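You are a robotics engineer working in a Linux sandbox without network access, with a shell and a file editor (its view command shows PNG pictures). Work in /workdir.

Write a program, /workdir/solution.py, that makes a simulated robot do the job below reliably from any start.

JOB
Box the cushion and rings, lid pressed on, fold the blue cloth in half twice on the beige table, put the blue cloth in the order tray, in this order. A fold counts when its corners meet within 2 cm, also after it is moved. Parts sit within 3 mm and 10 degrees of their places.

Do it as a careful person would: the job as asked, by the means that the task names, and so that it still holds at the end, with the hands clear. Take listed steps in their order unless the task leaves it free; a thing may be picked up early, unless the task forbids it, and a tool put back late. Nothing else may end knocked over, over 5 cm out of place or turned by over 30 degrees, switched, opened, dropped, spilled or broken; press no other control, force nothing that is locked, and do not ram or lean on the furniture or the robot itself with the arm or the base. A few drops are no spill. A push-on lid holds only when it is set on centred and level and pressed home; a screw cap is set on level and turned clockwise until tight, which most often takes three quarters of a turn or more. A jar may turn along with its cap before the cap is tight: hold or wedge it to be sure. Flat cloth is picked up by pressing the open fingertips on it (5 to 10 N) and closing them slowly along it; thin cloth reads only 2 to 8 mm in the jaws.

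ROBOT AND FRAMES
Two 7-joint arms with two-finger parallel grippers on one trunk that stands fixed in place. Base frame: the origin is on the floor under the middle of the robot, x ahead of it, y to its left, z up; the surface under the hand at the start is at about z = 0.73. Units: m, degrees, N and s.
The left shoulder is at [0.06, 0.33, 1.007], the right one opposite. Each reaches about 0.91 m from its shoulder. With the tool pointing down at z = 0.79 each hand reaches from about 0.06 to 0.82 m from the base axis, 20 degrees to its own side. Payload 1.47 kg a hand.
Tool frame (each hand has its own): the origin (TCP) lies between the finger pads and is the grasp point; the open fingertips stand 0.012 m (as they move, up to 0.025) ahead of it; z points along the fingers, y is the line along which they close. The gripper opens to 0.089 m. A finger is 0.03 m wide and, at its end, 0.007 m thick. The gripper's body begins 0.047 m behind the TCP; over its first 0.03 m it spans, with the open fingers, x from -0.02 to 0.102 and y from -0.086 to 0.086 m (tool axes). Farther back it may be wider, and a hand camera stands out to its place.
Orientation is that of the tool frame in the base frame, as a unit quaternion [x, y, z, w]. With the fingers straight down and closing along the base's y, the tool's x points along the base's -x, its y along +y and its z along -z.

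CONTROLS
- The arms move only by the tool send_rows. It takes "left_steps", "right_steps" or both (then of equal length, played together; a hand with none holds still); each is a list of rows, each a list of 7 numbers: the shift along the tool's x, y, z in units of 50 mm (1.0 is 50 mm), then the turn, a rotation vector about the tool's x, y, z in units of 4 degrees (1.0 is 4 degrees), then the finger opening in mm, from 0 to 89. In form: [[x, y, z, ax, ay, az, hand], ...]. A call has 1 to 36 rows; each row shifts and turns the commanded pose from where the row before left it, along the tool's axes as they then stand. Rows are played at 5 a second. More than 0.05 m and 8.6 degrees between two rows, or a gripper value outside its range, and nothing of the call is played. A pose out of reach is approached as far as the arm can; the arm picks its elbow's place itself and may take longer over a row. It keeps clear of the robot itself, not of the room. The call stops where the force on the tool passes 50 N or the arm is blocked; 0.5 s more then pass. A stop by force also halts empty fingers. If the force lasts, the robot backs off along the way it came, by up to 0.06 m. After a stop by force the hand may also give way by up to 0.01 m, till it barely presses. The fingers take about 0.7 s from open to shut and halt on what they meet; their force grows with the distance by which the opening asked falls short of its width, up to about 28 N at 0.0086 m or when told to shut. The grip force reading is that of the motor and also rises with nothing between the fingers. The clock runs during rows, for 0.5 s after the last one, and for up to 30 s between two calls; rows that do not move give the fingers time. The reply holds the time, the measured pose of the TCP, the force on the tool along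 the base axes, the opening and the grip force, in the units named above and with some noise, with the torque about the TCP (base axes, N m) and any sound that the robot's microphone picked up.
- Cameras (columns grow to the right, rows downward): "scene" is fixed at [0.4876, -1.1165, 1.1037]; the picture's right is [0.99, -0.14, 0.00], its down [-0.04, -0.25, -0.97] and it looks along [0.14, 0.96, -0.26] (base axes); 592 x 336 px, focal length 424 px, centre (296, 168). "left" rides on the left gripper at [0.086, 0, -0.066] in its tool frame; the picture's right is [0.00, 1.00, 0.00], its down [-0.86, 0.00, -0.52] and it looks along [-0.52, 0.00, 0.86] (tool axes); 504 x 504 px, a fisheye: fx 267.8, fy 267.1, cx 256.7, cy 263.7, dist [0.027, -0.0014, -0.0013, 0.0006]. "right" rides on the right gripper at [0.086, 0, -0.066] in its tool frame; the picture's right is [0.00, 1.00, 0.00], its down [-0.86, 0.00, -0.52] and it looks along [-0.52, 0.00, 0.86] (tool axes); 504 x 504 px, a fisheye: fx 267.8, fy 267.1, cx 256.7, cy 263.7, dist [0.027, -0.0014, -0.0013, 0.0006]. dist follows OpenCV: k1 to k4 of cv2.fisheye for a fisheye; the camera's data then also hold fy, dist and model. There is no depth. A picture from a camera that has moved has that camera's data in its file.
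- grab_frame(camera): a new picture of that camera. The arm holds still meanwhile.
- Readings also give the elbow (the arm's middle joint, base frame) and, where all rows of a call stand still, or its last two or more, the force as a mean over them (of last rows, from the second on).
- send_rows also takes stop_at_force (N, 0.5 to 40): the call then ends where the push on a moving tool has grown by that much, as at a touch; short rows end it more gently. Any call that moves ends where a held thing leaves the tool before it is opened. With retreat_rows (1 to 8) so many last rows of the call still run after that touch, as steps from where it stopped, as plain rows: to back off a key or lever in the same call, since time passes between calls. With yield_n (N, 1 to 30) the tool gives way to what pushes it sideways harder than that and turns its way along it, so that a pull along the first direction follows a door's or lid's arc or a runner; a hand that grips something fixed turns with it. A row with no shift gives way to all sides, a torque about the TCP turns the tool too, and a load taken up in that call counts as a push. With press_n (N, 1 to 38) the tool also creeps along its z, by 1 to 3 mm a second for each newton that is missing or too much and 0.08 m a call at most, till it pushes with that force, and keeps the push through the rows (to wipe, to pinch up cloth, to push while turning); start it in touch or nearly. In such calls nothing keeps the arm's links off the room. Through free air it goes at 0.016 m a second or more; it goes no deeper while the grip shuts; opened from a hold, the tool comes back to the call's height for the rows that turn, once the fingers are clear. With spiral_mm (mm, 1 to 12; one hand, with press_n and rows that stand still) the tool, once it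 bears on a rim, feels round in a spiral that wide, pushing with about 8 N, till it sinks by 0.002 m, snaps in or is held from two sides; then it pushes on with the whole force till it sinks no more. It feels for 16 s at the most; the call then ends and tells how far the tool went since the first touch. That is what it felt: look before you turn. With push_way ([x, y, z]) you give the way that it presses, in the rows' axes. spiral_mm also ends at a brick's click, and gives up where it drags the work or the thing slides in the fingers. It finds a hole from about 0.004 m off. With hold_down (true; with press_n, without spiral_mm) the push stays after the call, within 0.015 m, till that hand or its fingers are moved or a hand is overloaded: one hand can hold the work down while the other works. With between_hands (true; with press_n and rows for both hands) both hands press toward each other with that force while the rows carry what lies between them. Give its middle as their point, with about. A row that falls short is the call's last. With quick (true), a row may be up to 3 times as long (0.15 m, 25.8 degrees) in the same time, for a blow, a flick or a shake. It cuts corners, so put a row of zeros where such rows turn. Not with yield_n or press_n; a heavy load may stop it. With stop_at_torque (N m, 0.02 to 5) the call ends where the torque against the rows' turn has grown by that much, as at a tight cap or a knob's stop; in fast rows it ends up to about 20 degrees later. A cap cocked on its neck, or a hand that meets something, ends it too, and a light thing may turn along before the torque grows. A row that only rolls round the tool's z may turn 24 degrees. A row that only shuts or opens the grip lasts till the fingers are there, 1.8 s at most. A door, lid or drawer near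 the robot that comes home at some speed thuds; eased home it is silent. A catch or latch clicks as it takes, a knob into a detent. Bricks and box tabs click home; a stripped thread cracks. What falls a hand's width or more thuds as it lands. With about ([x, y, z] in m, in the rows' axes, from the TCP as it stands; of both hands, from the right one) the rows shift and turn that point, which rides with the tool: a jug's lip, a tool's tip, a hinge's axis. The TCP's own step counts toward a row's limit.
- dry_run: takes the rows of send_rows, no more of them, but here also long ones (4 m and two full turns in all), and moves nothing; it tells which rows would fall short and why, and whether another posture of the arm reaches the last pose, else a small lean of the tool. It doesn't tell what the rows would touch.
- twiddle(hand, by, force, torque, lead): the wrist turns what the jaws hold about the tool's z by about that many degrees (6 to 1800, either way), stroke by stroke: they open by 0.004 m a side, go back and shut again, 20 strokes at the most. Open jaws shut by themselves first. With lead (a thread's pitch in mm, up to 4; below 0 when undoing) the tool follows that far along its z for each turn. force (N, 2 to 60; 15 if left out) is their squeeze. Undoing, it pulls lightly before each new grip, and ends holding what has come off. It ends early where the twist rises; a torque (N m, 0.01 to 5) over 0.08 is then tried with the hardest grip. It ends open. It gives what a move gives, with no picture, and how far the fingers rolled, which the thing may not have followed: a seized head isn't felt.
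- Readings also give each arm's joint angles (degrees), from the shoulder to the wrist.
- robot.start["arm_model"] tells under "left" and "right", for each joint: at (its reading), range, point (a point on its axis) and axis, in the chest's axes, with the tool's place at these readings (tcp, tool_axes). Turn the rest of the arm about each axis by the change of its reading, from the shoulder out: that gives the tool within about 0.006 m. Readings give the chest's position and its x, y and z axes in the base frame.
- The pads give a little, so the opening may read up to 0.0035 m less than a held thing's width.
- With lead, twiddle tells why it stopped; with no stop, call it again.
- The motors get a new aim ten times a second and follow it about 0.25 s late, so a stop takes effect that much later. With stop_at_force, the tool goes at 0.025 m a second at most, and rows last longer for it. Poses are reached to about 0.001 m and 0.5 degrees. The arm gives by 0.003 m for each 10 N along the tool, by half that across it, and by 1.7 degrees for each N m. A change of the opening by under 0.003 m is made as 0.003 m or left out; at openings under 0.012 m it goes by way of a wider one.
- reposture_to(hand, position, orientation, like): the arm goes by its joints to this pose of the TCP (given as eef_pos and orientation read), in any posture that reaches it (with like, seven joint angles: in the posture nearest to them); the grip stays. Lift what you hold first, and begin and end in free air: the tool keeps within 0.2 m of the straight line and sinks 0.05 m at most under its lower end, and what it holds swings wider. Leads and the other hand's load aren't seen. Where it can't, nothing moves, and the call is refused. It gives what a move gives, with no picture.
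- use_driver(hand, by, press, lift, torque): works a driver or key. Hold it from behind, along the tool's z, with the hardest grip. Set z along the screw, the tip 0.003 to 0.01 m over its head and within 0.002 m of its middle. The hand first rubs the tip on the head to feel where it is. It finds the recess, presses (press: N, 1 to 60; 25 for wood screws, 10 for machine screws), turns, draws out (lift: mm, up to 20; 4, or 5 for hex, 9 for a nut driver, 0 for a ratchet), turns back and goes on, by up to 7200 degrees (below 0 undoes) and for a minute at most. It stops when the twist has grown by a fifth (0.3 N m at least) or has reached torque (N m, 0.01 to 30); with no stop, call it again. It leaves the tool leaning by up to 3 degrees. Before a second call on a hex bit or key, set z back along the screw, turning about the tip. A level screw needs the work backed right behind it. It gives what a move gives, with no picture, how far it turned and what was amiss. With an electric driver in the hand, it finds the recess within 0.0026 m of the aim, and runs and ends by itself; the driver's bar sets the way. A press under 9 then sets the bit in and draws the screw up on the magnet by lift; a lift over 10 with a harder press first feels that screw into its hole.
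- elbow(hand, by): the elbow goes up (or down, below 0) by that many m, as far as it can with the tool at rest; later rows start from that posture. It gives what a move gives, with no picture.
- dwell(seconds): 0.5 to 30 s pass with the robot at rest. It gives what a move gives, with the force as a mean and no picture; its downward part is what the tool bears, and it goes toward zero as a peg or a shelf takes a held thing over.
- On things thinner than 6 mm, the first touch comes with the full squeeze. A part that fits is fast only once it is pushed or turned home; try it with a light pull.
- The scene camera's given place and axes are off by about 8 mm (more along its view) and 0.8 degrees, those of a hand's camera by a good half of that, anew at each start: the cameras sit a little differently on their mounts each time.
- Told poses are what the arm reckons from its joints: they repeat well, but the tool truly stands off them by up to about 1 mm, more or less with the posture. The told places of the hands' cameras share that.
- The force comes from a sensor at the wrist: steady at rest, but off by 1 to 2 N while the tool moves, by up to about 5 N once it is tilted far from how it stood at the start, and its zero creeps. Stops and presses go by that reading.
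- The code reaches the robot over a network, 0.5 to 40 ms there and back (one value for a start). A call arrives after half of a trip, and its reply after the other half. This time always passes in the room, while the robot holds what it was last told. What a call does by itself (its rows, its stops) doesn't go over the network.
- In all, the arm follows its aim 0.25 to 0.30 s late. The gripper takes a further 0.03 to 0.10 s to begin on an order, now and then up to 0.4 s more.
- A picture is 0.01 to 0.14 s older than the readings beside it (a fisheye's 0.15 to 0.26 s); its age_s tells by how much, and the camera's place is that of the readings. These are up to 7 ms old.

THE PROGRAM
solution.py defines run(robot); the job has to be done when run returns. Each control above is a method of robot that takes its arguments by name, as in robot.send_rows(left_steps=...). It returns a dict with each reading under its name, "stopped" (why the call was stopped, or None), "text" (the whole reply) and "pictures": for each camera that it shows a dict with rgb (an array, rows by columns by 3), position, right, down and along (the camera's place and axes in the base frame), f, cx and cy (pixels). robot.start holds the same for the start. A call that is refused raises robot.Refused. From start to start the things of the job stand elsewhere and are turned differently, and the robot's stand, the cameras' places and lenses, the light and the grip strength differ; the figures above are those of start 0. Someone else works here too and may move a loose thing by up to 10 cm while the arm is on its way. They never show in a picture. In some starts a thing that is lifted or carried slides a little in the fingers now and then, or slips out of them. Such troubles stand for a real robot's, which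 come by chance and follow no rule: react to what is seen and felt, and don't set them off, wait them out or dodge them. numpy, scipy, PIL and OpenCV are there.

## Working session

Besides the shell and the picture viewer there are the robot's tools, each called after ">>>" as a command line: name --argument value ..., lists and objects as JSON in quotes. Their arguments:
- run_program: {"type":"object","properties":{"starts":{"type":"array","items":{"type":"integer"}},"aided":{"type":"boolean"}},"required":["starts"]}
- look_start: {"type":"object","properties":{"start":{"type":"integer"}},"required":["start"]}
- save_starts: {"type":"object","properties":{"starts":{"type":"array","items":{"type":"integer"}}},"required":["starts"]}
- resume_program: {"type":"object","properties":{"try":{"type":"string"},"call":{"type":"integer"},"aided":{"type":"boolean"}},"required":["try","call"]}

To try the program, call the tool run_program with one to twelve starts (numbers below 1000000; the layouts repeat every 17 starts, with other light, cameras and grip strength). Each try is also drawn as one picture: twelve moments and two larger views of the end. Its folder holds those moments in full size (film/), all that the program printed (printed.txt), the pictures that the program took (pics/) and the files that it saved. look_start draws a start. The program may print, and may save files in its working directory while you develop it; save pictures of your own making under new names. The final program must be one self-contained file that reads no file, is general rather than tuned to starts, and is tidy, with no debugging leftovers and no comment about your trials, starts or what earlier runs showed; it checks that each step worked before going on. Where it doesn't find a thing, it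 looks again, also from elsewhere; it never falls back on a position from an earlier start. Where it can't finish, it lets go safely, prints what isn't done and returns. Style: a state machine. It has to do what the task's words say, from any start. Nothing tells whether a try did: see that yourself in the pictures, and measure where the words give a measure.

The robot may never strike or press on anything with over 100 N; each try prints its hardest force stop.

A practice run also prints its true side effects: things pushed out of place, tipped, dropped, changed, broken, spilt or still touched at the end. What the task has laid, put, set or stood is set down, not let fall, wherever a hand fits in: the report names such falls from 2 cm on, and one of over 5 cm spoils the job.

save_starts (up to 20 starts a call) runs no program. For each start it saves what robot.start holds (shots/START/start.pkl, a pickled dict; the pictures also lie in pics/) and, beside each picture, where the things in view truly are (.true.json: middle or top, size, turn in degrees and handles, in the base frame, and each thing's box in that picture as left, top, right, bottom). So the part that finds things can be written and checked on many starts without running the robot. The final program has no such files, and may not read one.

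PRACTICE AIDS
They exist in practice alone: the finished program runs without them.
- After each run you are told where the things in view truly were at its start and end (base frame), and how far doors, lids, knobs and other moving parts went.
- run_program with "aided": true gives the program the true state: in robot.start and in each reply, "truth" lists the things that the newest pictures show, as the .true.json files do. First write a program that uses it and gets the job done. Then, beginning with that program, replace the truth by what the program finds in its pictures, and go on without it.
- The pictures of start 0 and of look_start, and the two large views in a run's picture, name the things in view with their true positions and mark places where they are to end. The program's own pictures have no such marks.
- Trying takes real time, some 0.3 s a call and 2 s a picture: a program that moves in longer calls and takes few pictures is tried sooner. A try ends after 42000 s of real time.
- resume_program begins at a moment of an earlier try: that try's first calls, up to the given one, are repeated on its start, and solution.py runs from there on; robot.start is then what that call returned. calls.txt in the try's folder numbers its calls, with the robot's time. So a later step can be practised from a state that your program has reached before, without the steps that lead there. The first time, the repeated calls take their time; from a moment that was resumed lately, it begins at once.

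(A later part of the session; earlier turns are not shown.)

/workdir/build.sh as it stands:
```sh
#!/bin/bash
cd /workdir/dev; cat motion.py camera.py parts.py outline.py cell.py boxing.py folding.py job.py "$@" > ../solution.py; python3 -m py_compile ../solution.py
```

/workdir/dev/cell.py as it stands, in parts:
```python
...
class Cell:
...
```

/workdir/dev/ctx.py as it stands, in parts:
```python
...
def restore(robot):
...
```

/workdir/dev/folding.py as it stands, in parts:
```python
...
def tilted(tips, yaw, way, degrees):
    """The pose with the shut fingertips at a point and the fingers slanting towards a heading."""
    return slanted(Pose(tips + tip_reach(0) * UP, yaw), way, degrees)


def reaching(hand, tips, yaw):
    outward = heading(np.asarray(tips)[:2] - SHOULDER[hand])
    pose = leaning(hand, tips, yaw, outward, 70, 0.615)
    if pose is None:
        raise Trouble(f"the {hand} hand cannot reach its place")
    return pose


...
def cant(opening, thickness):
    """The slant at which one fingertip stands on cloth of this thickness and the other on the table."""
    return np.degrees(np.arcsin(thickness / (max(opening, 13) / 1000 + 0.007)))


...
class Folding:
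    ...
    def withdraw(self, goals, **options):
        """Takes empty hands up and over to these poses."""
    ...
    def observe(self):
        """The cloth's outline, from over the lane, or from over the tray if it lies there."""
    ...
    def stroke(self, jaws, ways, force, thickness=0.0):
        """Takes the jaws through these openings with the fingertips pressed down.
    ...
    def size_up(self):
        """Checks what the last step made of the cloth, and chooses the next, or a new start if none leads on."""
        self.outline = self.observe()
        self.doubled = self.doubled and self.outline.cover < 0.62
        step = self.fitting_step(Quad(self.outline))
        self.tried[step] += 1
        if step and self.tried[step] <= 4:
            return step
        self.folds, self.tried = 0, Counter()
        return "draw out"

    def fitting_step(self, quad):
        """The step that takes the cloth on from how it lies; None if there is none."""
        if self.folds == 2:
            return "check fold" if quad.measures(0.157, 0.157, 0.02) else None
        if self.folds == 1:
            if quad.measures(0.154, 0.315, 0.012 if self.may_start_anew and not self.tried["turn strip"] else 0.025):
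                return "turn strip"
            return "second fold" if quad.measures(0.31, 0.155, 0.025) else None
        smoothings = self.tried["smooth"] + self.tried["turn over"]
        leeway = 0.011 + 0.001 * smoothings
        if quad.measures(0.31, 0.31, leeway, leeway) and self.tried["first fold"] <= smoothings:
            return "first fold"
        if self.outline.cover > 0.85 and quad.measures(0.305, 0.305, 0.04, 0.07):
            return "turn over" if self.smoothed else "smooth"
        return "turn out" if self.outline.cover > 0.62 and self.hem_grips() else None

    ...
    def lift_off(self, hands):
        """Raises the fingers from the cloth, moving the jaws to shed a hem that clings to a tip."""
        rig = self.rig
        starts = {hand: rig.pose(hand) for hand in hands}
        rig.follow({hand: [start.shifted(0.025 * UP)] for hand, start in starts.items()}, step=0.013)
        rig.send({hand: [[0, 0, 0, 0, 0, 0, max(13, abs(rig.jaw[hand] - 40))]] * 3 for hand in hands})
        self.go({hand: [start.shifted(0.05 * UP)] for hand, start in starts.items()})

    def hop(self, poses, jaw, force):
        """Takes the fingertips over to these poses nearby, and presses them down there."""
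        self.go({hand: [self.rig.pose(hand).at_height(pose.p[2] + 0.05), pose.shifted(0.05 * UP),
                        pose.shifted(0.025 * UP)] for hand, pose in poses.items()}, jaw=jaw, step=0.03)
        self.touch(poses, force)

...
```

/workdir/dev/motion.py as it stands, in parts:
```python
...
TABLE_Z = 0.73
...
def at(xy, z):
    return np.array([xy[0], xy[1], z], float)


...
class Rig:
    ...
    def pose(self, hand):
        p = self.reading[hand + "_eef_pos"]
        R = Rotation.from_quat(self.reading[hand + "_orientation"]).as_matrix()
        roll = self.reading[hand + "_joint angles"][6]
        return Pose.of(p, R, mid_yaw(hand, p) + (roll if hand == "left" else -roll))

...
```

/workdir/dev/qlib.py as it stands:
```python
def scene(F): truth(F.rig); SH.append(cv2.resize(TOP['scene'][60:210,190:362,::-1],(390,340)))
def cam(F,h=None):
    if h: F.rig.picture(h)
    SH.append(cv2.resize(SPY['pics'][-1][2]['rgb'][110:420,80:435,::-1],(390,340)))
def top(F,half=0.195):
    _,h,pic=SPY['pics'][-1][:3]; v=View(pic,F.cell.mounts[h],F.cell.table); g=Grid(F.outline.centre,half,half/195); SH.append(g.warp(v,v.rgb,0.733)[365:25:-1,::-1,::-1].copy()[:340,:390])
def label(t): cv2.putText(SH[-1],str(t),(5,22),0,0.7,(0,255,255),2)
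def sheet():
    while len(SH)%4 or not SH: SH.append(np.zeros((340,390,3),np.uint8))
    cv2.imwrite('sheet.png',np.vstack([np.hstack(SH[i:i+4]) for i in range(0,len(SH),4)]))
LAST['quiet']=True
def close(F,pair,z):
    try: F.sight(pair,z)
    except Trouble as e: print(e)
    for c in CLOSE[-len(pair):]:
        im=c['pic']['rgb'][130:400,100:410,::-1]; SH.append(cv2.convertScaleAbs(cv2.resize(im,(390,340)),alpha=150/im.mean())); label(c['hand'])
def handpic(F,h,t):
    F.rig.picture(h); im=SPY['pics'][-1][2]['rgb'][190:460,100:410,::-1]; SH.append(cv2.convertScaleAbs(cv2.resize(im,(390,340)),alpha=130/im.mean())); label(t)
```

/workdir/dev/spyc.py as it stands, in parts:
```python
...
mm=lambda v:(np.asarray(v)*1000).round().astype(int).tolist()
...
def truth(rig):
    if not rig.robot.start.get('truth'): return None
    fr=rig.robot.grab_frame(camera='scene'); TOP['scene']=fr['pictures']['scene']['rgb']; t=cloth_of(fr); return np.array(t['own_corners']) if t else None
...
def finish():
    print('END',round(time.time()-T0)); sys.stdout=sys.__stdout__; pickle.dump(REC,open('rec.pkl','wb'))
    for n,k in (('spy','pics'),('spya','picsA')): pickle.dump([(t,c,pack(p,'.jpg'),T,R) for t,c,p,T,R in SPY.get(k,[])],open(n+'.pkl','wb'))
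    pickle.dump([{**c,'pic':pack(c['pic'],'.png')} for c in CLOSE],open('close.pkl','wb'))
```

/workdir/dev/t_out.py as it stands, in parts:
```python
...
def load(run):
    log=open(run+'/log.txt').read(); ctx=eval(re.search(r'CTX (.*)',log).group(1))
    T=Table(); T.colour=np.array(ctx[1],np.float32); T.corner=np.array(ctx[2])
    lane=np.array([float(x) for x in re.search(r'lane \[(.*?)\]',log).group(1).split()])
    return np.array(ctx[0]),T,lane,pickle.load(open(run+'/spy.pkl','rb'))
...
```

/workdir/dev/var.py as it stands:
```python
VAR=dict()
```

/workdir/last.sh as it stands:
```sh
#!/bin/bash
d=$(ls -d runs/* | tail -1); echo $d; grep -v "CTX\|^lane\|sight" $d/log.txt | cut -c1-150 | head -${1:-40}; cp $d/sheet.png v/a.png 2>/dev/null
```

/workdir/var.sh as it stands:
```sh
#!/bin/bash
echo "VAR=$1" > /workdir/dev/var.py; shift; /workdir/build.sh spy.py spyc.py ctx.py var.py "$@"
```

```bash
cd /workdir; ls runs | sed 's/_start.*//' | uniq -c | awk '$1>3' | tr '\n' ' '; for n in $(ls runs | sed 's/_start.*//' | uniq -c | awk '$1>3{print $2}' | tail -8); do echo; echo == $n; grep -h "STRIP" runs/${n}_start*/log.txt 2>/dev/null | sed 's/ *STRIP//; s/turn strip/T/; s/draw out/D/; s/, /,/g' | tr '\n' ';'; echo; grep -h "second ironed" runs/${n}_start*/log.txt | sed 's/.*XY/XY/' | tr '\n' ';'; echo; grep -l "^done" runs/${n}_start*/log.txt | wc -l; done
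```

```text
      4 008       6 009      10 012       4 013      10 019       9 021       5 022       6 023      10 029      12 039      12 069      12 080      12 097      12 099      12 105      12 121      12 129      12 132      12 137      12 139 
== 097

XY 23 3D 28;XY 22 3D 26;XY 313 3D 313;XY 312 3D 312;XY 16 3D 21;XY 16 3D 19;XY 316 3D 316;XY 199 3D 199;XY 199 3D 199;XY 12 3D 27;XY 12 3D 25;XY 16 3D 19;XY 14 3D 17;XY 10 3D 18;XY 11 3D 18;XY 12 3D 21;XY 12 3D 17;XY 72 3D 73;XY 72 3D 73;XY 117 3D 118;XY 118 3D 119;
3

== 099

XY 32 3D 32;XY 31 3D 32;XY 12 3D 19;XY 11 3D 19;XY 15 3D 18;XY 15 3D 18;XY 10 3D 16;XY 10 3D 15;XY 39 3D 40;XY 40 3D 40;XY 13 3D 14;XY 17 3D 18;XY 12 3D 23;XY 11 3D 20;XY 7 3D 17;XY 6 3D 15;XY 25 3D 28;XY 22 3D 25;XY 12 3D 23;XY 13 3D 22;XY 20 3D 21;XY 20 3D 20;XY 16 3D 18;XY 16 3D 19;
3

== 105

XY 22 3D 23;XY 18 3D 18;XY 17 3D 26;XY 17 3D 25;XY 19 3D 27;XY 18 3D 25;XY 28 3D 28;XY 27 3D 27;XY 23 3D 25;XY 22 3D 23;XY 20 3D 22;XY 19 3D 21;XY 14 3D 22;XY 14 3D 20;XY 18 3D 23;XY 19 3D 21;XY 303 3D 303;XY 13 3D 21;XY 15 3D 19;XY 26 3D 28;XY 26 3D 26;XY 24 3D 29;XY 23 3D 29;XY 21 3D 27;XY 21 3D 27;XY 8 3D 15;XY 9 3D 13;
3

== 121

XY 11 3D 11;XY 5 3D 8;XY 317 3D 317;XY 8 3D 20;XY 7 3D 20;XY 23 3D 29;XY 20 3D 27;XY 30 3D 31;XY 30 3D 31;XY 23 3D 26;XY 21 3D 24;XY 48 3D 49;XY 48 3D 49;XY 55 3D 58;XY 56 3D 58;XY 29 3D 39;XY 30 3D 34;XY 13 3D 22;XY 14 3D 21;XY 30 3D 39;XY 36 3D 42;XY 19 3D 23;XY 14 3D 22;XY 31 3D 32;XY 17 3D 21;XY 11 3D 20;XY 9 3D 19;
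0

== 129
 [8,1,12] [-3,9,8]; [8,2,13] [-3,9,9];END [8,1,13] [-2,9,9]; [-2,5,3] [16,-14,-6]; [-3,4,3] [15,-12,-8];END [-3,4,3] [17,-14,-4];  trouble: BAD; [-3,0,12] [12,4,-1]; [-3,-1,12] [8,3,3];END [-3,-1,12] [9,4,4]; [9,-11,7] [-3,-8,12]; [7,-10,10] [-3,-8,11];END [5,-10,10] [-3,-8,11]; [34,12,9] [3,1,0]; [31,9,14] [3,1,0];END [28,8,13] [3,0,0];  trouble: BAD; [24,37,4] [-4,3,8]; [21,30,0] [-3,3,9];END [23,29,-1] [-3,3,9];  trouble: BAD; [6,-2,6] [-12,-1,13];END [6,-2,6] [-12,-1,13]; [17,6,2] [-17,25,15]; [15,4,7] [-14,25,16];END [14,5,8] [-12,26,16];  trouble: BAD; [25,6,11] [-1,3,6]; [22,3,13] [-1,4,6];END [21,4,15] [-1,4,6];  trouble: BAD; [-10,-15,6] [4,-4,1];END [-10,-15,6] [4,-4,1]; [7,3,13] [-4,5,5];END [7,3,13] [-4,5,5]; [4,-2,5] [-9,-15,0];END [4,-2,5] [-9,-15,0]; [1,0,1] [2,-1,5];END [1,0,1] [2,-1,5]; [5,1,2] [9,-11,-9]; [5,1,2] [9,-9,-10];END [5,1,2] [10,-7,-6]; [0,-1,1] [14,-4,6]; [0,-1,2] [11,-4,12];END [0,-1,2] [9,-4,12]; [-2,0,7] [17,-11,7]; [-2,0,8] [17,-5,3];END [-2,0,8] [16,-2,2]; [-11,9,-5] [4,9,12];END [-11,9,-5] [4,9,12]; [6,1,1] [-6,-2,4];END [6,1,1] [-6,-2,4]; [3,-7,4] [4,-8,11];END [3,-7,4] [4,-8,11]; [4,-7,0] [-4,-5,4];END [4,-7,0] [-4,-5,4]; [2,-3,10] [-20,-4,3];END [2,-3,10] [-20,-4,3];  trouble: BAD; [5,-6,2] [-1,-4,4];END [5,-6,2] [-1,-4,4]; [10,6,14] [2,-13,-3]; [12,8,19] [1,-14,-3];END [12,9,18] [0,-14,-3]; [-16,10,-3] [22,-11,7]; [-18,9,-3] [18,-12,7];END [-18,7,-3] [20,-8,7];  trouble: BAD;
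XY 15 3D 23;XY 14 3D 21;XY 11 3D 24;XY 12 3D 23;XY 29 3D 31;XY 30 3D 32;XY 18 3D 25;XY 20 3D 24;XY 28 3D 35;XY 28 3D 35;XY 35 3D 37;XY 35 3D 37;XY 27 3D 33;XY 28 3D 33;XY 16 3D 20;XY 13 3D 17;XY 17 3D 31;XY 16 3D 30;XY 17 3D 22;XY 15 3D 20;XY 309 3D 309;XY 15 3D 19;XY 16 3D 17;XY 25 3D 25;XY 27 3D 27;XY 15 3D 21;XY 16 3D 21;XY 17 3D 19;XY 18 3D 19;XY 33 3D 36;XY 33 3D 34;XY 18 3D 22;XY 21 3D 23;XY 19 3D 25;XY 18 3D 22;
2

== 132
 T [3,2,17] [13,7,18]; T [8,5,4] [23,6,10]; T [-6,9,-1] [8,9,13]; T [14,13,18] [2,6,-1]; T [-12,4,12] [10,10,3]; T [-3,1,7] [15,3,-1]; T [-18,7,0] [2,5,8]; D [-5,32,-6] [-3,6,6]; T [2,4,-8] [8,0,3]; T [0,11,4] [20,6,12]; T [-2,-2,12] [9,3,0]; D [0,14,13] [3,14,0]; T [-23,21,3] [-13,0,12]; T [-5,7,13] [20,-4,-2]; T [-4,3,10] [4,5,9]; D [1,9,-1] [-20,16,4]; T [-6,12,9] [3,3,11]; D [-23,17,7] [-3,-9,5]; D [-16,57,4] [39,28,-10]; T [6,7,13] [8,9,10]; D [-26,7,-1] [-6,7,6]; T [-4,14,12] [9,8,13]; D [-7,18,7] [11,14,7]; T [-34,26,-9] [14,21,-4]; T [13,-1,13] [2,2,1]; T [10,3,4] [2,0,11]; T [-6,0,2] [-10,-1,-4]; T [-1,7,9] [-9,1,0];
XY 14 3D 22;XY 15 3D 21;XY 24 3D 26;XY 27 3D 29;XY 15 3D 15;XY 17 3D 17;XY 23 3D 30;XY 24 3D 32;XY 35 3D 38;XY 35 3D 38;XY 31 3D 31;XY 33 3D 33;XY 22 3D 25;XY 23 3D 26;XY 49 3D 50;XY 49 3D 49;XY 27 3D 30;XY 27 3D 30;XY 36 3D 36;XY 37 3D 38;XY 15 3D 22;XY 16 3D 24;XY 27 3D 27;XY 27 3D 27;XY 10 3D 17;XY 10 3D 15;XY 14 3D 26;XY 13 3D 24;XY 24 3D 24;XY 24 3D 24;XY 10 3D 20;XY 14 3D 25;XY 309 3D 309;XY 312 3D 312;XY 11 3D 14;XY 11 3D 13;
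4

== 137
 T [10,-4,24] [1,-2,4]; T [3,-1,4] [6,-2,13]; T [4,-2,9] [-12,17,10]; T [12,8,16] [6,4,5]; T [-23,0,-1] [-25,-10,3]; T [7,8,3] [-10,-11,-5]; D [14,-12,0] [1,-198,10]; T [0,2,3] [9,-9,15]; T [-6,4,0] [2,2,4]; D [-10,10,1] [-20,-3,6]; T [-2,3,9] [9,7,13]; T [-15,6,-1] [-12,-2,0]; T [1,0,5] [-8,-6,15];
XY 34 3D 34;XY 33 3D 34;XY 34 3D 35;XY 34 3D 38;XY 27 3D 31;XY 27 3D 30;XY 21 3D 23;XY 21 3D 24;XY 20 3D 23;XY 31 3D 31;XY 31 3D 31;XY 32 3D 32;XY 37 3D 40;XY 27 3D 27;XY 30 3D 30;XY 313 3D 313;XY 29 3D 37;XY 22 3D 28;XY 21 3D 27;XY 19 3D 21;XY 21 3D 22;XY 16 3D 17;XY 19 3D 28;XY 12 3D 19;XY 14 3D 22;XY 17 3D 18;XY 17 3D 18;XY 17 3D 18;XY 30 3D 36;XY 29 3D 36;XY 29 3D 35;
0

== 139
 T [3,5,4] [7,8,12]; T [-15,4,3] [-18,13,8]; T [5,5,16] [2,3,1]; D [-52,26,3] [0,16,11]; D [-14,20,2] [7,7,8]; D [-38,22,-3] [-29,9,2]; D [10,-6,9] [129,-167,29]; D [0,11,14] [28,17,16]; T [-11,10,10] [16,16,17]; T [-7,4,6] [25,3,16]; T [9,25,3] [1,1,0]; D [-5,13,13] [10,12,13]; T [-9,16,16] [10,16,11]; T [-9,11,-7] [13,11,15]; T [-15,-14,17] [10,9,12]; D [-33,13,8] [4,-25,34]; D [-1,18,10] [-20,-10,0]; T [0,5,2] [-1,4,11]; T [-25,14,0] [10,4,17];
XY 15 3D 22;XY 14 3D 21;XY 9 3D 17;XY 25 3D 26;XY 26 3D 26;XY 25 3D 26;XY 105 3D 106;XY 76 3D 76;XY 77 3D 77;XY 88 3D 92;XY 95 3D 95;XY 99 3D 99;XY 14 3D 21;XY 11 3D 19;XY 8 3D 16;XY 21 3D 30;XY 15 3D 23;XY 16 3D 21;XY 17 3D 35;XY 13 3D 28;XY 13 3D 25;XY 14 3D 16;XY 13 3D 14;XY 13 3D 14;XY 29 3D 32;XY 24 3D 28;XY 24 3D 29;XY 26 3D 29;XY 28 3D 28;XY 31 3D 31;XY 26 3D 30;XY 26 3D 29;XY 21 3D 28;
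2
```

```bash
cd /workdir; cat br.sh; cat ld3.py; ls dev/folding_v*; diff <(sed -n '/def tip_flap/,/def check_layers/p' dev/folding_v12.py) <(sed -n '/def tip_flap/,/def check_layers/p' dev/folding.py)
```

```text
#!/bin/bash
for d in runs/$1_*; do echo ${d:14}; grep -E "second (ironed)|MEET|STRIP|delive (before|pinched|final)|thickness" $d/log.txt | awk '/second ironed/{l=$0;next}{if(l)print l;l="";print}END{if(l)print l}' | sed 's/^ *[0-9.]* *//;s/ mm at the corner//;s/ mm farther in//;s/  */ /g;s/ slid [^ ]*//'; done
import pickle,glob,sys,numpy as np
mm=lambda v:','.join(str(int(round(x*1000))) for x in v)
for st in ('first_fold','second_fold'):
  for d in sorted(glob.glob(f'runs/{sys.argv[1]}_*')):
    R=[r for r in pickle.load(open(d+'/rec.pkl','rb')) if r['state']==st]
    for i,r in enumerate(R):
        if r['tag']!='landed': continue
        P=r['pairs']; items=list(zip(('right','left'),P)) if st=='first_fold' else [('right',P[2])]
        S=[x for x in R[i:i+9] if x['t']<r['t']+70 and x['tag'] in('landed','dropped','ironed')]
        for h,(a,t) in items:
            if np.linalg.norm((S[-1]['C'][t]-S[-1]['C'][a])[:2])*1000<float(sys.argv[2]): continue
            print(d[-3:],int(r['t']),st[0],h[0],' | '.join(f"t{mm(x['C'][t]-r['C'][a]):>10} b{mm((x['C'][a]-r['C'][a])[:2]):>7}" for x in S))
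dev/folding_v10.py
dev/folding_v11.py
dev/folding_v12.py
dev/folding_v13.py
dev/folding_v14.py
dev/folding_v3.py
dev/folding_v4.py
dev/folding_v5.py
dev/folding_v6.py
dev/folding_v7.py
dev/folding_v8.py
dev/folding_v9.py
10a11,20
>     def lay_flap(self, way, gap):
>         """Lets go of a folded edge, presses the crease so that it no longer rolls, and strokes the flap out."""
>         ahead, ways = direction(way), dict.fromkeys(self.held, way)
>         ends, yaws = {hand: self.tips(hand)[:2] + self.FLAP * ahead for hand in ways}, self.square_yaws(ways)
>         self.drop()
>         self.hop(spaced({hand: reaching(hand, at(xy - 0.14 * ahead, TABLE_Z + 0.001), yaws[hand])
>                          for hand, xy in ends.items()}), 13, 8)
>         for short in (0.04, 0):
>             self.iron({hand: xy - short * ahead for hand, xy in ends.items()}, ways, gap)
> 
```

```bash
cd /workdir; grep -l "slant" dev/q3*.py dev/q4*.py dev/q2*.py
```

```text
dev/q30.py
dev/q4.py
dev/q23.py
dev/q24.py
```

```bash
cd /workdir; python3 ld3.py 139 0 | cut -c1-150 | head -70
```

```text
142 416 f r t  51,14,13 b    0,0 | t     9,7,7 b    0,0 | t     8,9,6 b   -1,2 | t    2,10,6 b   -4,3 | t     1,6,5 b   -2,1
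142 416 f l t   50,9,15 b    0,0 | t   16,8,15 b    0,0 | t   19,9,16 b    4,2 | t   10,8,14 b    3,1 | t  10,12,12 b    3,4
142 838 f r t  58,15,19 b    0,0 | t     1,8,6 b   0,-3 | t    -4,5,5 b   2,-4 | t   -10,2,1 b   1,-7 | t-31,-13,-4 b-16,-17
142 838 f l t   40,5,30 b    0,0 | t  62,10,23 b    0,0 | t -17,10,11 b  -6,-5 | t  -23,15,6 b  -8,-4 | t   -29,1,8 b-11,-12
142 1401 f r t  44,16,28 b    0,0 | t  16,13,13 b    0,0 | t   9,10,14 b   -4,0 | t   -7,6,15 b  -14,1 | t  -12,4,15 b -17,-1
142 1401 f l t   32,11,8 b    0,0 | t 48,16,-11 b   -1,3 | t  -4,12,-6 b   -6,4 | t -10,12,-8 b  -11,9 | t-10,16,-10 b -12,13
143 503 f r t  42,10,26 b    0,0 | t   83,16,9 b   -1,1 | t   62,17,4 b   -4,3 | t   21,15,3 b   -8,2 | t  -60,37,3 b  -8,11
143 503 f l t   54,5,22 b    0,0 | t    92,7,3 b    0,0 | t   62,9,-2 b   -2,1 | t    25,6,7 b -21,-2 | t -34,25,10 b  -34,9
143 787 f r t   42,4,35 b    0,0 | t    -4,8,3 b   -1,0 | t   -8,13,2 b   -3,4 | t  -11,13,4 b   -4,4 | t  -14,46,2 b   0,26
143 787 f l t 48,-10,21 b    0,0 | t   11,-8,7 b  -1,-1 | t    8,-6,5 b   -2,1 | t    0,-7,5 b   -6,1 | t  -41,32,7 b -48,25
143 1110 f r t   51,9,20 b    0,0 | t  74,11,-3 b   -1,0 | t   40,9,-1 b   -2,0 | t -55,20,-4 b -17,-2 | t -54,19,-5 b -16,-3
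143 1110 f l t  47,16,24 b    0,0 | t   67,13,9 b   0,-1 | t   46,7,17 b  -6,-3 | t  -29,11,3 b   -8,0 | t  -38,12,1 b   -9,3
144 919 f r t  33,-1,25 b    0,0 | t   -5,0,18 b    3,1 | t  -10,1,18 b   -2,1 | t  -21,1,12 b   -2,2 | t  -30,18,2 b -10,-2
144 919 f l t   43,2,20 b    0,0 | t    14,7,6 b    0,1 | t    12,7,6 b   -2,1 | t     4,7,4 b   -2,0 | t  -2,20,34 b -12,-2
145 567 f r t   47,9,21 b    0,0 | t   22,4,14 b   -1,0 | t    9,6,16 b   -1,0 | t    7,4,14 b   2,-2 | t  -2,22,14 b  -2,11
145 567 f l t   48,2,23 b    0,0 | t    52,6,3 b   -1,0 | t   40,4,15 b  -3,-1 | t    4,8,20 b -26,-2 | t -18,27,19 b -46,10
145 810 f r t   49,9,25 b    0,0 | t    73,8,1 b   0,-1 | t   -5,1,14 b  -4,-7 | t -10,-2,11 b -3,-10 | t  -20,11,8 b   -9,1
145 810 f l t   52,4,14 b    0,0 | t   49,10,4 b    0,0 | t   33,6,17 b   1,-2 | t    1,9,18 b -16,-1 | t -18,26,17 b -34,10
145 1281 f r t  45,11,20 b    0,0 | t  95,18,-9 b   0,-1 | t   -3,16,0 b   -7,1 | t   -1,9,-7 b  -8,-1 | t -10,31,-6 b -17,17
145 1281 f l t   46,8,18 b    0,0 | t   50,11,8 b    0,1 | t    8,8,-8 b   -2,3 | t   6,7,-10 b  -11,2 | t -33,30,-8 b -42,22
146 419 f r t  46,12,24 b    0,0 | t   38,2,19 b   0,-1 | t     1,9,8 b    1,3 | t   -23,6,6 b  -17,2 | t   -24,6,5 b  -17,2
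146 419 f l t  48,-14,2 b    0,0 | t   56,0,-3 b    0,0 | t   34,5,11 b    0,4 | t  24,10,11 b   -2,7 | t  24,12,10 b   -1,9
146 1224 f r t  41,39,27 b    0,0 | t   25,25,2 b   0,-1 | t    7,28,2 b  -13,3 | t   -3,30,2 b  -18,3 | t  -46,25,3 b  -55,0
146 1224 f l t   33,11,8 b    0,0 | t   4,11,-7 b   -2,1 | t   0,13,-7 b   -3,5 | t -17,13,-7 b  -19,8 | t  -15,4,-9 b  -16,3
147 411 f r t  42,17,38 b    0,0 | t    29,4,4 b    0,0 | t    13,4,8 b   -4,0 | t    2,2,11 b  -7,-2 | t -14,20,13 b   -9,7
147 411 f l t  53,-2,10 b    0,0 | t    59,3,7 b    0,0 | t   23,4,12 b   -2,3 | t    -7,6,9 b  -15,4 | t -26,25,10 b -36,13
147 664 f r t   47,7,12 b    0,0 | t    38,3,7 b  -1,-1 | t   28,5,24 b  -2,-2 | t   -4,0,18 b  -4,-5 | t -22,30,16 b -13,14
147 664 f l t  56,-1,10 b    0,0 | t    48,7,6 b    0,0 | t   20,9,12 b    0,3 | t    9,10,9 b   -3,3 | t  -25,37,9 b -35,21
150 656 f r t 40,16,-10 b    0,0 | t  47,6,-19 b    0,1 | t 24,11,-12 b  -12,6 | t -24,9,-17 b -17,-3 | t -26,7,-20 b -17,-4
150 656 f l t   50,6,14 b    0,0 | t    50,9,2 b    0,0 | t   41,13,9 b    8,7 | t   1,18,15 b  -14,7 | t  -3,19,14 b  -16,8
151 478 f r t  37,-9,13 b    0,0 | t 13,-10,27 b    0,1 | t  11,-9,26 b    2,4 | t-12,-13,14 b    1,4 | t-10,-10,17 b    5,4
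151 478 f l t   46,1,22 b    0,0 | t   25,3,14 b   0,-1 | t   25,4,13 b    3,2 | t   16,6,13 b    2,2 | t -12,11,11 b  -22,2
151 848 f r t  56,18,20 b    0,0 | t  84,28,-4 b   -1,1 | t  30,18,-3 b  -10,4 | t  -44,12,6 b -11,-1 | t  -44,13,5 b  -11,0
151 848 f l t   44,0,25 b    0,0 | t 67,-32,14 b    0,0 | t 41,-33,19 b   -3,1 | t-22,-30,31 b -29,-2 | t-29,-25,33 b  -33,0
151 1243 f r t   58,16,9 b    0,0 | t   68,23,5 b  -1,-1 | t   8,19,19 b  -14,6 | t  -35,19,8 b  -36,2 | t  -39,15,8 b -38,-3
151 1243 f l t   42,5,26 b    0,0 | t   71,-9,3 b    1,0 | t -19,-11,3 b    0,3 | t  -25,-9,0 b   -6,4 | t -30,-8,-2 b  -10,2
152 464 f r t  47,16,32 b    0,0 | t  29,14,22 b   -1,0 | t   -2,10,1 b   -9,3 | t    -7,9,1 b   -7,3 | t    -7,7,1 b   -7,2
152 464 f l t  47,16,19 b    0,0 | t   25,8,13 b    0,0 | t    9,5,13 b    0,0 | t    -1,4,8 b    0,0 | t     0,9,8 b    1,5
152 1309 f r t  40,16,20 b    0,0 | t   11,9,-2 b    0,0 | t    4,8,-3 b    0,0 | t   -2,7,-2 b   -1,1 | t -35,-3,-2 b -34,-8
152 1309 f l t   45,2,22 b    0,0 | t   13,5,15 b    0,1 | t   15,6,15 b    0,1 | t    6,6,11 b   -3,0 | t   6,-7,10 b  -2,-7
153 595 f r t  39,24,49 b    0,0 | t  86,10,14 b   0,-1 | t -22,13,-2 b  -2,-4 | t -35,10,-2 b -13,-4 | t  -38,8,-2 b -13,-6
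153 595 f l t    50,1,9 b    0,0 | t    51,2,1 b    0,0 | t   23,2,11 b   -2,0 | t    4,3,15 b   -8,1 | t    0,7,14 b  -10,3
142 538 s r t   38,4,16 b    0,0 | t   17,6,23 b    0,0 | t    7,5,20 b   -1,1 | t   -5,6,16 b  -6,-8 | t  -9,-1,15 b  -6,-9
142 959 s r t   22,3,29 b    0,0 | t   2,-1,11 b    0,0 | t -12,-3,11 b   -4,4 | t -18,-4,13 b   -6,3 | t -19,-6,11 b   -6,1
145 928 s r t  21,29,21 b    0,0 | t   46,40,3 b -6,-16 | t  10,62,14 b-12,-17 | t -77,15,17 b-20,-15 | t -77,15,16 b-19,-16
146 542 s r t 115,60,-1 b    0,0 | t 115,59,-1 b   0,-1 | t  68,55,25 b   4,-4 | t   58,66,0 b  -1,-9 | t   62,66,0 b  -1,-9
146 1349 s r t   36,9,23 b    0,0 | t  12,10,17 b   0,-1 | t   7,10,15 b   0,-2 | t    2,7,14 b  -3,-2 | t   -1,4,12 b  -4,-3
147 788 s r t   28,6,15 b    0,0 | t  10,11,18 b    0,0 | t    9,9,20 b   5,-3 | t   -4,7,18 b   3,-2 | t   -8,1,16 b   3,-4
149 724 s r t  38,16,15 b    0,0 | t  13,19,28 b    0,0 | t    6,9,31 b  -2,-6 | t -29,10,28 b  -27,2 | t -32,10,25 b  -28,3
150 783 s r t  27,17,30 b    0,0 | t    1,14,5 b    0,0 | t   -1,17,4 b    1,3 | t   -4,16,5 b   -2,3 | t -22,-10,8 b-20,-12
151 601 s r t   35,7,17 b    0,0 | t   29,4,14 b    0,0 | t   22,2,20 b   1,-1 | t    8,4,20 b   -8,2 | t    6,2,21 b  -10,1
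152 588 s r t   31,9,25 b    0,0 | t  -15,11,7 b    0,0 | t   -19,9,5 b  -2,-1 | t   -38,4,4 b -11,-3 | t   -41,5,4 b -11,-3
153 720 s r t  30,21,15 b    0,0 | t  17,20,17 b    0,0 | t  10,22,17 b    0,1 | t   5,23,17 b   -3,2 | t -23,-9,20 b-23,-25
```

```bash
cd /workdir; cat > dev/q43.py <<'E'
def run(robot):
    job=restore(robot); F=job.folding; rig=F.rig
    try:
        F.outline=F.observe(); c=F.outline.centre; h='left'; sg=1
        F.withdraw({'right':Cell.PARK['right']})
        F.withdraw({h:reaching(h,at(c-(0.04,0),F.CLEAR_Z),270)},jaw=22)
        for gap,force,press,n,part in ((0.008,5,1,9,(0,9)),(0.008,5,0,9,(0,9)),(0.008,5,1,9,(0,3)),(0.008,5,1,9,(3,6)),(0.008,5,1,9,(6,9)),(0.008,8,1,9,(0,9)),(0.008,5,1,27,(0,27)),(0.003,5,1,9,(0,0)),(0.003,5,1,27,(0,0))):
            F.hop({h:tilted(at(truth(rig).mean(0)[:2]-(0.04,0),TABLE_Z+0.001),270,180,cant(22,gap))},22,force); C0=truth(rig); p0=rig.pose(h).p; f0=rig.force(h)
            snd0=rig.send
            def snd1(r,**k):
                for row in r[h][part[0]:part[1]]: row[0]+=sg*0.027/n/0.05
                return snd0(r,**(k if press else {}))
            rig.send=snd1; F.stroke(np.linspace(22,89,n+1)[1:],{h:180},force,gap); rig.send=snd0; sg=-sg
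            print(gap,force,press,part,'hand',mm(rig.pose(h).p-p0),'cloth',mm((truth(rig)-C0).mean(0)[:2]),f0,rig.force(h),rig.reading['time']); F.lift_off([h])
    except Trouble as e: print('TROUBLE',e)
    finally: finish()
E
./var.sh "dict()" qlib.py q43.py; grep -n "def tip_reach" -A6 dev/motion.py; grep -n "def press" -A8 dev/motion.py; grep -n "def send" -A22 dev/motion.py
```

```text
53:def tip_reach(opening):
54-    """How far the fingertips stand ahead of the TCP at this opening (m)."""
55-    return float(np.interp(opening, [0.0, 0.02, 0.04, 0.055, 0.07, 0.089],
56-                           [0.0250, 0.0250, 0.0238, 0.0217, 0.0184, 0.012]))
57-
58-
59-class Pose:
223:    def press(self, hands, force, rows, **options):
224-        """Pushes along the tools with this force for so many rows."""
225-        return self.send({hand: [[0, 0, 0, 0, 0, 0, self.jaw[hand]]] * rows for hand in hands},
226-                         press_n=force, **options)
227-
228-    def shut(self, hand, opening=0.0):
229-        """Shuts the jaws towards an opening (mm), again if they stall with a weak grip."""
230-        for _ in range(3):
231-            self.set_jaws([hand], opening)
146:    def send(self, rows, **options):
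147-        steps = {hand + "_steps": [[float(v) for v in row] for row in rows[hand]] for hand in rows}
148-        self.reading = self.robot.send_rows(**steps, **options)
149-        self.short = any("out of reach" in key for key in self.reading)
150-        self.sounds += str(self.reading.get("heard", ""))
151-        for hand in rows:
152-            self.jaw[hand] = rows[hand][-1][6]
153-        return not (self.stopped or self.short)
154-
155-    def sample(self, paths, step, turn):
156-        """Cuts the hands' paths into poses that lie a row apart."""
157-        now = {hand: self.pose(hand) for hand in paths}
158-        poses = {hand: [] for hand in paths}
159-        for goals in zip(*paths.values()):
160-            goals = dict(zip(paths, goals))
161-            count = 1
162-            for hand, goal in goals.items():
163-                angle = np.hypot(goal.yaw - now[hand].yaw,
164-                                 np.degrees(np.linalg.norm(goal.lean - now[hand].lean)))
165-                count = max(count, np.linalg.norm(goal.p - now[hand].p) / step, angle / turn)
166-            count = int(np.ceil(count))
167-            for hand, goal in goals.items():
168-                poses[hand] += [now[hand].toward(goal, (i + 1) / count) for i in range(count)]
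```

>>> resume_program --try "127_start92" --call 514 --aided true

```text
start 92: the program ran to its end; ended at 977 s after 95 calls; force stops 0; side effects: none; picture: runs/141_start92/film.png
truly, at the start (base frame, m): ring box middle [0.479, -0.032, 0.738], turned 5.0 degrees; ring cushion middle [0.529, -0.284, 0.747], turned -161.0 degrees; copper ring middle [0.385, -0.2, 0.75], turned -110.0 degrees; copper ring middle [0.526, -0.119, 0.741], turned -130.0 degrees; copper ring middle [0.311, -0.214, 0.75], turned 80.0 degrees; ring box lid middle [0.51, -0.215, 0.751], turned 177.0 degrees; blue cloth middle [0.482, 0.215, 0.746], its own corners [[0.531, 0.117, 0.731], [0.491, 0.215, 0.731], [0.406, 0.355, 0.731], [0.553, 0.213, 0.731]], 26% lying open; beige table top [0.646, 0.152, 0.73], turned 90.0 degrees; order tray top [0.44, 0.492, 0.734], turned -105.0 degrees; grey work board middle [0.38, -0.213, 0.737], turned -84.0 degrees; order tray middle [0.44, 0.492, 0.744], turned -105.0 degrees
truly, at the end (base frame, m): ring box middle [0.692, -0.252, 0.738], turned -2.0 degrees; ring box lid middle [0.692, -0.252, 0.762], turned 178.0 degrees; blue cloth middle [0.529, 0.144, 0.733], its own corners [[0.384, 0.307, 0.734], [0.375, 0.001, 0.737], [0.677, -0.016, 0.731], [0.684, 0.292, 0.735]], 94% lying open; beige table top [0.646, 0.152, 0.73], turned 90.0 degrees; order tray top [0.44, 0.492, 0.734], turned -105.0 degrees; grey work board middle [0.38, -0.214, 0.737], turned -84.0 degrees; order tray middle [0.44, 0.492, 0.744], turned -105.0 degrees
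```

```bash
cd /workdir; ./last.sh
```

```text
runs/141_start92
 874.3 observe top1 cover 1.06 true [300, 310, 308, 309] quad [310, 313, 303, 306] flaw 10
0.008 5 1 (0, 9) hand [-44, 27, -12] cloth [1, 10] [-0.33 -0.36  3.66] [ 0.1 -0.6  1.1] 886.6
0.008 5 0 (0, 9) hand [-42, -27, -13] cloth [-2, -8] [ 0.11 -0.51  3.99] [0.6 0.  4.5] 896.5
0.008 5 1 (0, 3) hand [-42, 9, -13] cloth [0, 1] [-0.16 -0.33  3.57] [ 0.  -0.2  3.7] 906.3
0.008 5 1 (3, 6) hand [-43, -9, -12] cloth [0, -2] [ 0.1  -0.01  3.83] [ 0.5 -0.6  2.6] 916.2
0.008 5 1 (6, 9) hand [-42, 9, -12] cloth [0, 0] [ 0.01 -0.5   3.55] [ 0.7 -0.8  3.9] 926.4
0.008 8 1 (0, 9) hand [-44, -28, -14] cloth [-8, -16] [ 0.61 -0.17  5.  ] [0.5 0.4 4.9] 936.2
0.008 5 1 (0, 27) hand [-42, 26, -13] cloth [-1, 9] [ 0.12 -0.4   3.59] [ 0.1 -1.4  3.7] 949.8
0.003 5 1 (0, 0) hand [-37, -1, -13] cloth [0, 0] [-0.29  0.13  4.05] [ 0.8 -0.3  6.1] 959.9
0.003 5 1 (0, 0) hand [-36, 0, -13] cloth [0, 0] [-0.45 -0.14  3.97] [ 0.8 -0.4  5.3] 973.5
END 231
```

```bash
cd /workdir; ls runs/139_start145 | head -20; sed -n '300,306p' runs/139_start145/calls.txt | cut -c1-250; cat dev/spy.py; grep -n "def rec" -A10 dev/spyc.py
```

```text
calls.txt
close.pkl
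film
film.png
log.txt
log0.txt
pics
printed.txt
rec.pkl
solution.py
spy.pkl
spya.pkl
top01.png
top02.png
top03.png
top04.png
top05.png
top06.png
top07.png
top08.png
300 538.1 s send_rows
301 538.1 s grab_frame
302 540.8 s send_rows
303 540.8 s grab_frame
304 543.4 s send_rows
305 543.4 s grab_frame
306 544.8 s send_rows


# ---- debugging (development only) ----
import sys, time, pickle, functools
T0=time.time(); SPY={'pics':[]}
NAMES={'box':'ring box','lid':'ring box lid','cushion':'ring cushion','ring':'copper ring'}
def thing(r,name): return [t for t in (r.get('truth') or []) if t['name']==name]
def vs(rig,b):
    if b is None: return 'None'
    T=thing(getattr(rig,'frame',{}),NAMES[b.shape.name]); s=f'{b.shape.name} {b.p.round(4)} yaw {b.yaw:.1f} tilt {b.tilt:.1f} sup {b.support:.2f}'
    if T:
        t=min(T,key=lambda t:np.linalg.norm(t['centre']-b.p)); s+=f" err {((b.p-t['centre'])*1000).round(1)} {(b.yaw-t['yaw']+90)%180-90:.1f} truetilt {t['tilt']}"
    return s
def spy(cls,name,after):
    f=getattr(cls,name)
    @functools.wraps(f)
    def g(self,*a,**k):
        r=f(self,*a,**k); rig=getattr(self,'rig',self); m=after(self,rig,r,*a)
        if m: print(f"{rig.reading['time']:6.1f} {name}",m)
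        return r
    setattr(cls,name,g)
def _send(s,rig,r,*a):
    R=rig.reading; x={k:v for k,v in R.items() if 'as much as was asked' not in str(v) and not k.startswith(('left_','right_','chest','left joints','right joints','stops so','hardest')) and k not in('time','stopped','text','pictures','truth')}
    st=R['stopped'] if R['stopped'] and 'as much as was asked' not in R['stopped'] else ''
    return f'{x} {st}' if x or st else None
spy(Rig,'send',_send)
def _pic(s,rig,r,*a):
    SPY['pics'].append((rig.reading['time'],a[0],r,rig.frame.get('truth'),{k:v for k,v in rig.reading.items() if k not in('pictures','truth','text')}))
spy(Rig,'picture',_pic)
spy(Rig,'shut',lambda s,rig,r,h,*a:f"w {rig.width(h)} F {rig.reading[h+'_grasp_force']}")
spy(Boxing,'measure',lambda s,rig,r,*a:vs(rig,r))
spy(Boxing,'see_held',lambda s,rig,r,*a:vs(rig,r)+f" inhand {(rig.pose('right').R.T@(r.p-rig.pose('right').p)*1000).round(1)} was {(a[0].p*1000).round(1)}")
spy(Boxing,'find_box',lambda s,rig,r,*a:vs(rig,s.box))
spy(Boxing,'sink',lambda s,rig,r,*a:f"short {r*1000:.1f} off {((rig.pose('right').p-a[0].p)[:2]*1000).round(1)} stop {rig.stopped}")
spy(Boxing,'enter_by_corner',lambda s,rig,r,*a:f"stop {rig.stopped} F {rig.force('right')}")
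spy(Boxing,'empty_pockets',lambda s,rig,r,*a:str(r))
spy(Boxing,'free_place',lambda s,rig,r,*a:str(r))
spy(Boxing,'calibrate',lambda s,rig,r,*a:f'{(s.cell.mounts["right"][:3]*1000).round(1)} {np.degrees(s.cell.mounts["right"][3:]).round(2)}')
26:def rec(rig,tag,show=True):
27-    st=LAST['state']
28-    if st=='flatten': st='deliver'
29-    if st not in ('first_fold','second_fold','deliver'): return
30-    C=truth(rig)
31-    if C is None: return
32-    if tag=='before' or 'pairs' not in LAST:
33-        LAST['C0']=C; o=np.argsort(C[:,0])
34-        if st=='first_fold': LAST['pairs']=list(zip(sorted(o[:2],key=lambda i:C[i,1]),sorted(o[2:],key=lambda i:C[i,1])))
35-        elif st=='deliver' and not LAST.get('order'): LAST['order']=list(np.argsort(C[:,2]))
36-        elif st=='second_fold':
```

```bash
cd /workdir; cat > fz.py <<'E'
import pickle,glob,sys,numpy as np
for d in sorted(glob.glob(f'runs/{sys.argv[1]}_*')):
    try: P=pickle.load(open(d+'/spya.pkl','rb'))
    except Exception as e: print(d,e); continue
    P=P['pics'] if isinstance(P,dict) else P
    R=[p[-1] for p in P]
    print(d[-3:],len(R),' '.join(f"{int(r['time'])}:{r['left_contact_force'][2]:.1f}/{r['right_contact_force'][2]:.1f}" for r in R[::max(1,len(R)//9)]))
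E
python3 fz.py 139; grep -n "def finish" -A8 dev/spyc.py; grep -h "^lane" runs/139_*/log.txt
```

```text
142 30 6:0.0/0.2 14:0.0/0.1 40:0.0/0.2 50:-0.2/0.3 79:-0.1/0.3 86:-0.2/0.4 115:-0.2/0.0 143:-0.1/0.2 156:-0.3/0.0 179:-0.3/0.0
143 31 6:0.0/-0.1 13:0.1/0.0 39:0.1/0.0 48:0.0/-0.2 70:0.2/-0.4 76:0.1/-0.1 115:0.3/-0.4 129:0.3/-0.1 152:0.4/-0.4 175:0.0/-0.3 207:0.1/-0.3
144 35 6:-0.1/0.0 13:0.0/0.1 38:0.0/-0.1 49:-0.1/-0.1 62:-0.3/0.2 91:0.0/0.4 97:-0.4/0.2 120:-0.2/-0.2 143:-0.2/-0.1 158:0.0/0.2 175:-0.2/-0.1 203:0.0/0.1
145 30 6:0.1/0.6 13:0.2/0.1 39:-0.3/0.3 49:-0.1/0.2 72:0.0/0.2 79:0.1/0.1 108:-0.1/0.2 134:0.0/0.3 147:0.1/-0.1 171:-0.3/0.1
146 30 6:-0.3/0.2 14:-0.4/0.1 41:0.2/0.3 50:0.0/0.1 80:-0.5/0.2 86:-0.3/0.0 109:-0.1/-0.1 141:-0.3/0.1 154:-0.2/0.0 177:0.0/0.1
147 30 6:0.2/0.2 14:-0.4/-0.1 40:0.0/0.1 53:-0.3/0.2 85:-0.1/-0.2 90:-0.3/0.0 112:0.0/-0.1 135:0.3/-0.5 148:0.2/-0.4 166:0.0/0.1
148 30 6:0.1/-0.1 14:0.1/0.4 40:0.0/0.6 52:-0.2/0.7 82:0.0/0.7 88:0.1/0.4 111:0.0/1.1 140:-0.2/0.4 154:-0.2/0.6 178:-0.4/0.7
149 30 6:0.0/-0.1 13:0.0/-0.5 38:0.0/0.0 49:0.0/0.0 79:-0.1/-0.4 85:0.0/-0.3 108:0.1/-0.6 138:0.0/-0.2 150:0.2/-0.7 175:0.0/-0.4
150 54 6:0.0/0.3 40:-0.2/0.2 72:0.0/-0.3 91:0.3/-0.1 119:0.3/-0.2 162:0.2/-0.2 180:0.0/-0.2 205:0.5/-0.4 244:0.2/-0.4
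151 35 6:0.2/0.3 15:0.2/-0.2 32:-0.1/0.3 53:0.1/-0.1 63:0.1/0.0 70:0.2/-0.3 94:0.0/0.0 108:-0.1/-0.1 130:-0.2/-0.2 159:-0.2/0.1 191:-0.1/0.4 202:-0.2/-0.1
152 49 6:0.0/0.1 35:0.2/-0.1 49:0.1/0.7 73:0.0/0.1 108:0.0/0.1 138:-0.2/0.1 173:0.2/0.1 193:0.0/0.0 226:-0.2/0.2 261:-0.1/0.0
153 31 6:-0.1/-0.1 13:-0.1/0.1 40:-0.2/-0.2 49:-0.2/0.0 60:-0.3/-0.1 83:-0.3/0.1 107:0.0/-0.1 123:0.0/0.0 138:-0.2/0.0 160:-0.1/0.1 200:-0.1/0.2
123:def finish():
124-    print('END',round(time.time()-T0)); sys.stdout=sys.__stdout__; pickle.dump(REC,open('rec.pkl','wb'))
125-    for n,k in (('spy','pics'),('spya','picsA')): pickle.dump([(t,c,pack(p,'.jpg'),T,R) for t,c,p,T,R in SPY.get(k,[])],open(n+'.pkl','wb'))
126-    pickle.dump([{**c,'pic':pack(c['pic'],'.png')} for c in CLOSE],open('close.pkl','wb'))
lane
lane
lane
lane
lane
lane
lane
lane
lane
lane
lane
lane
```

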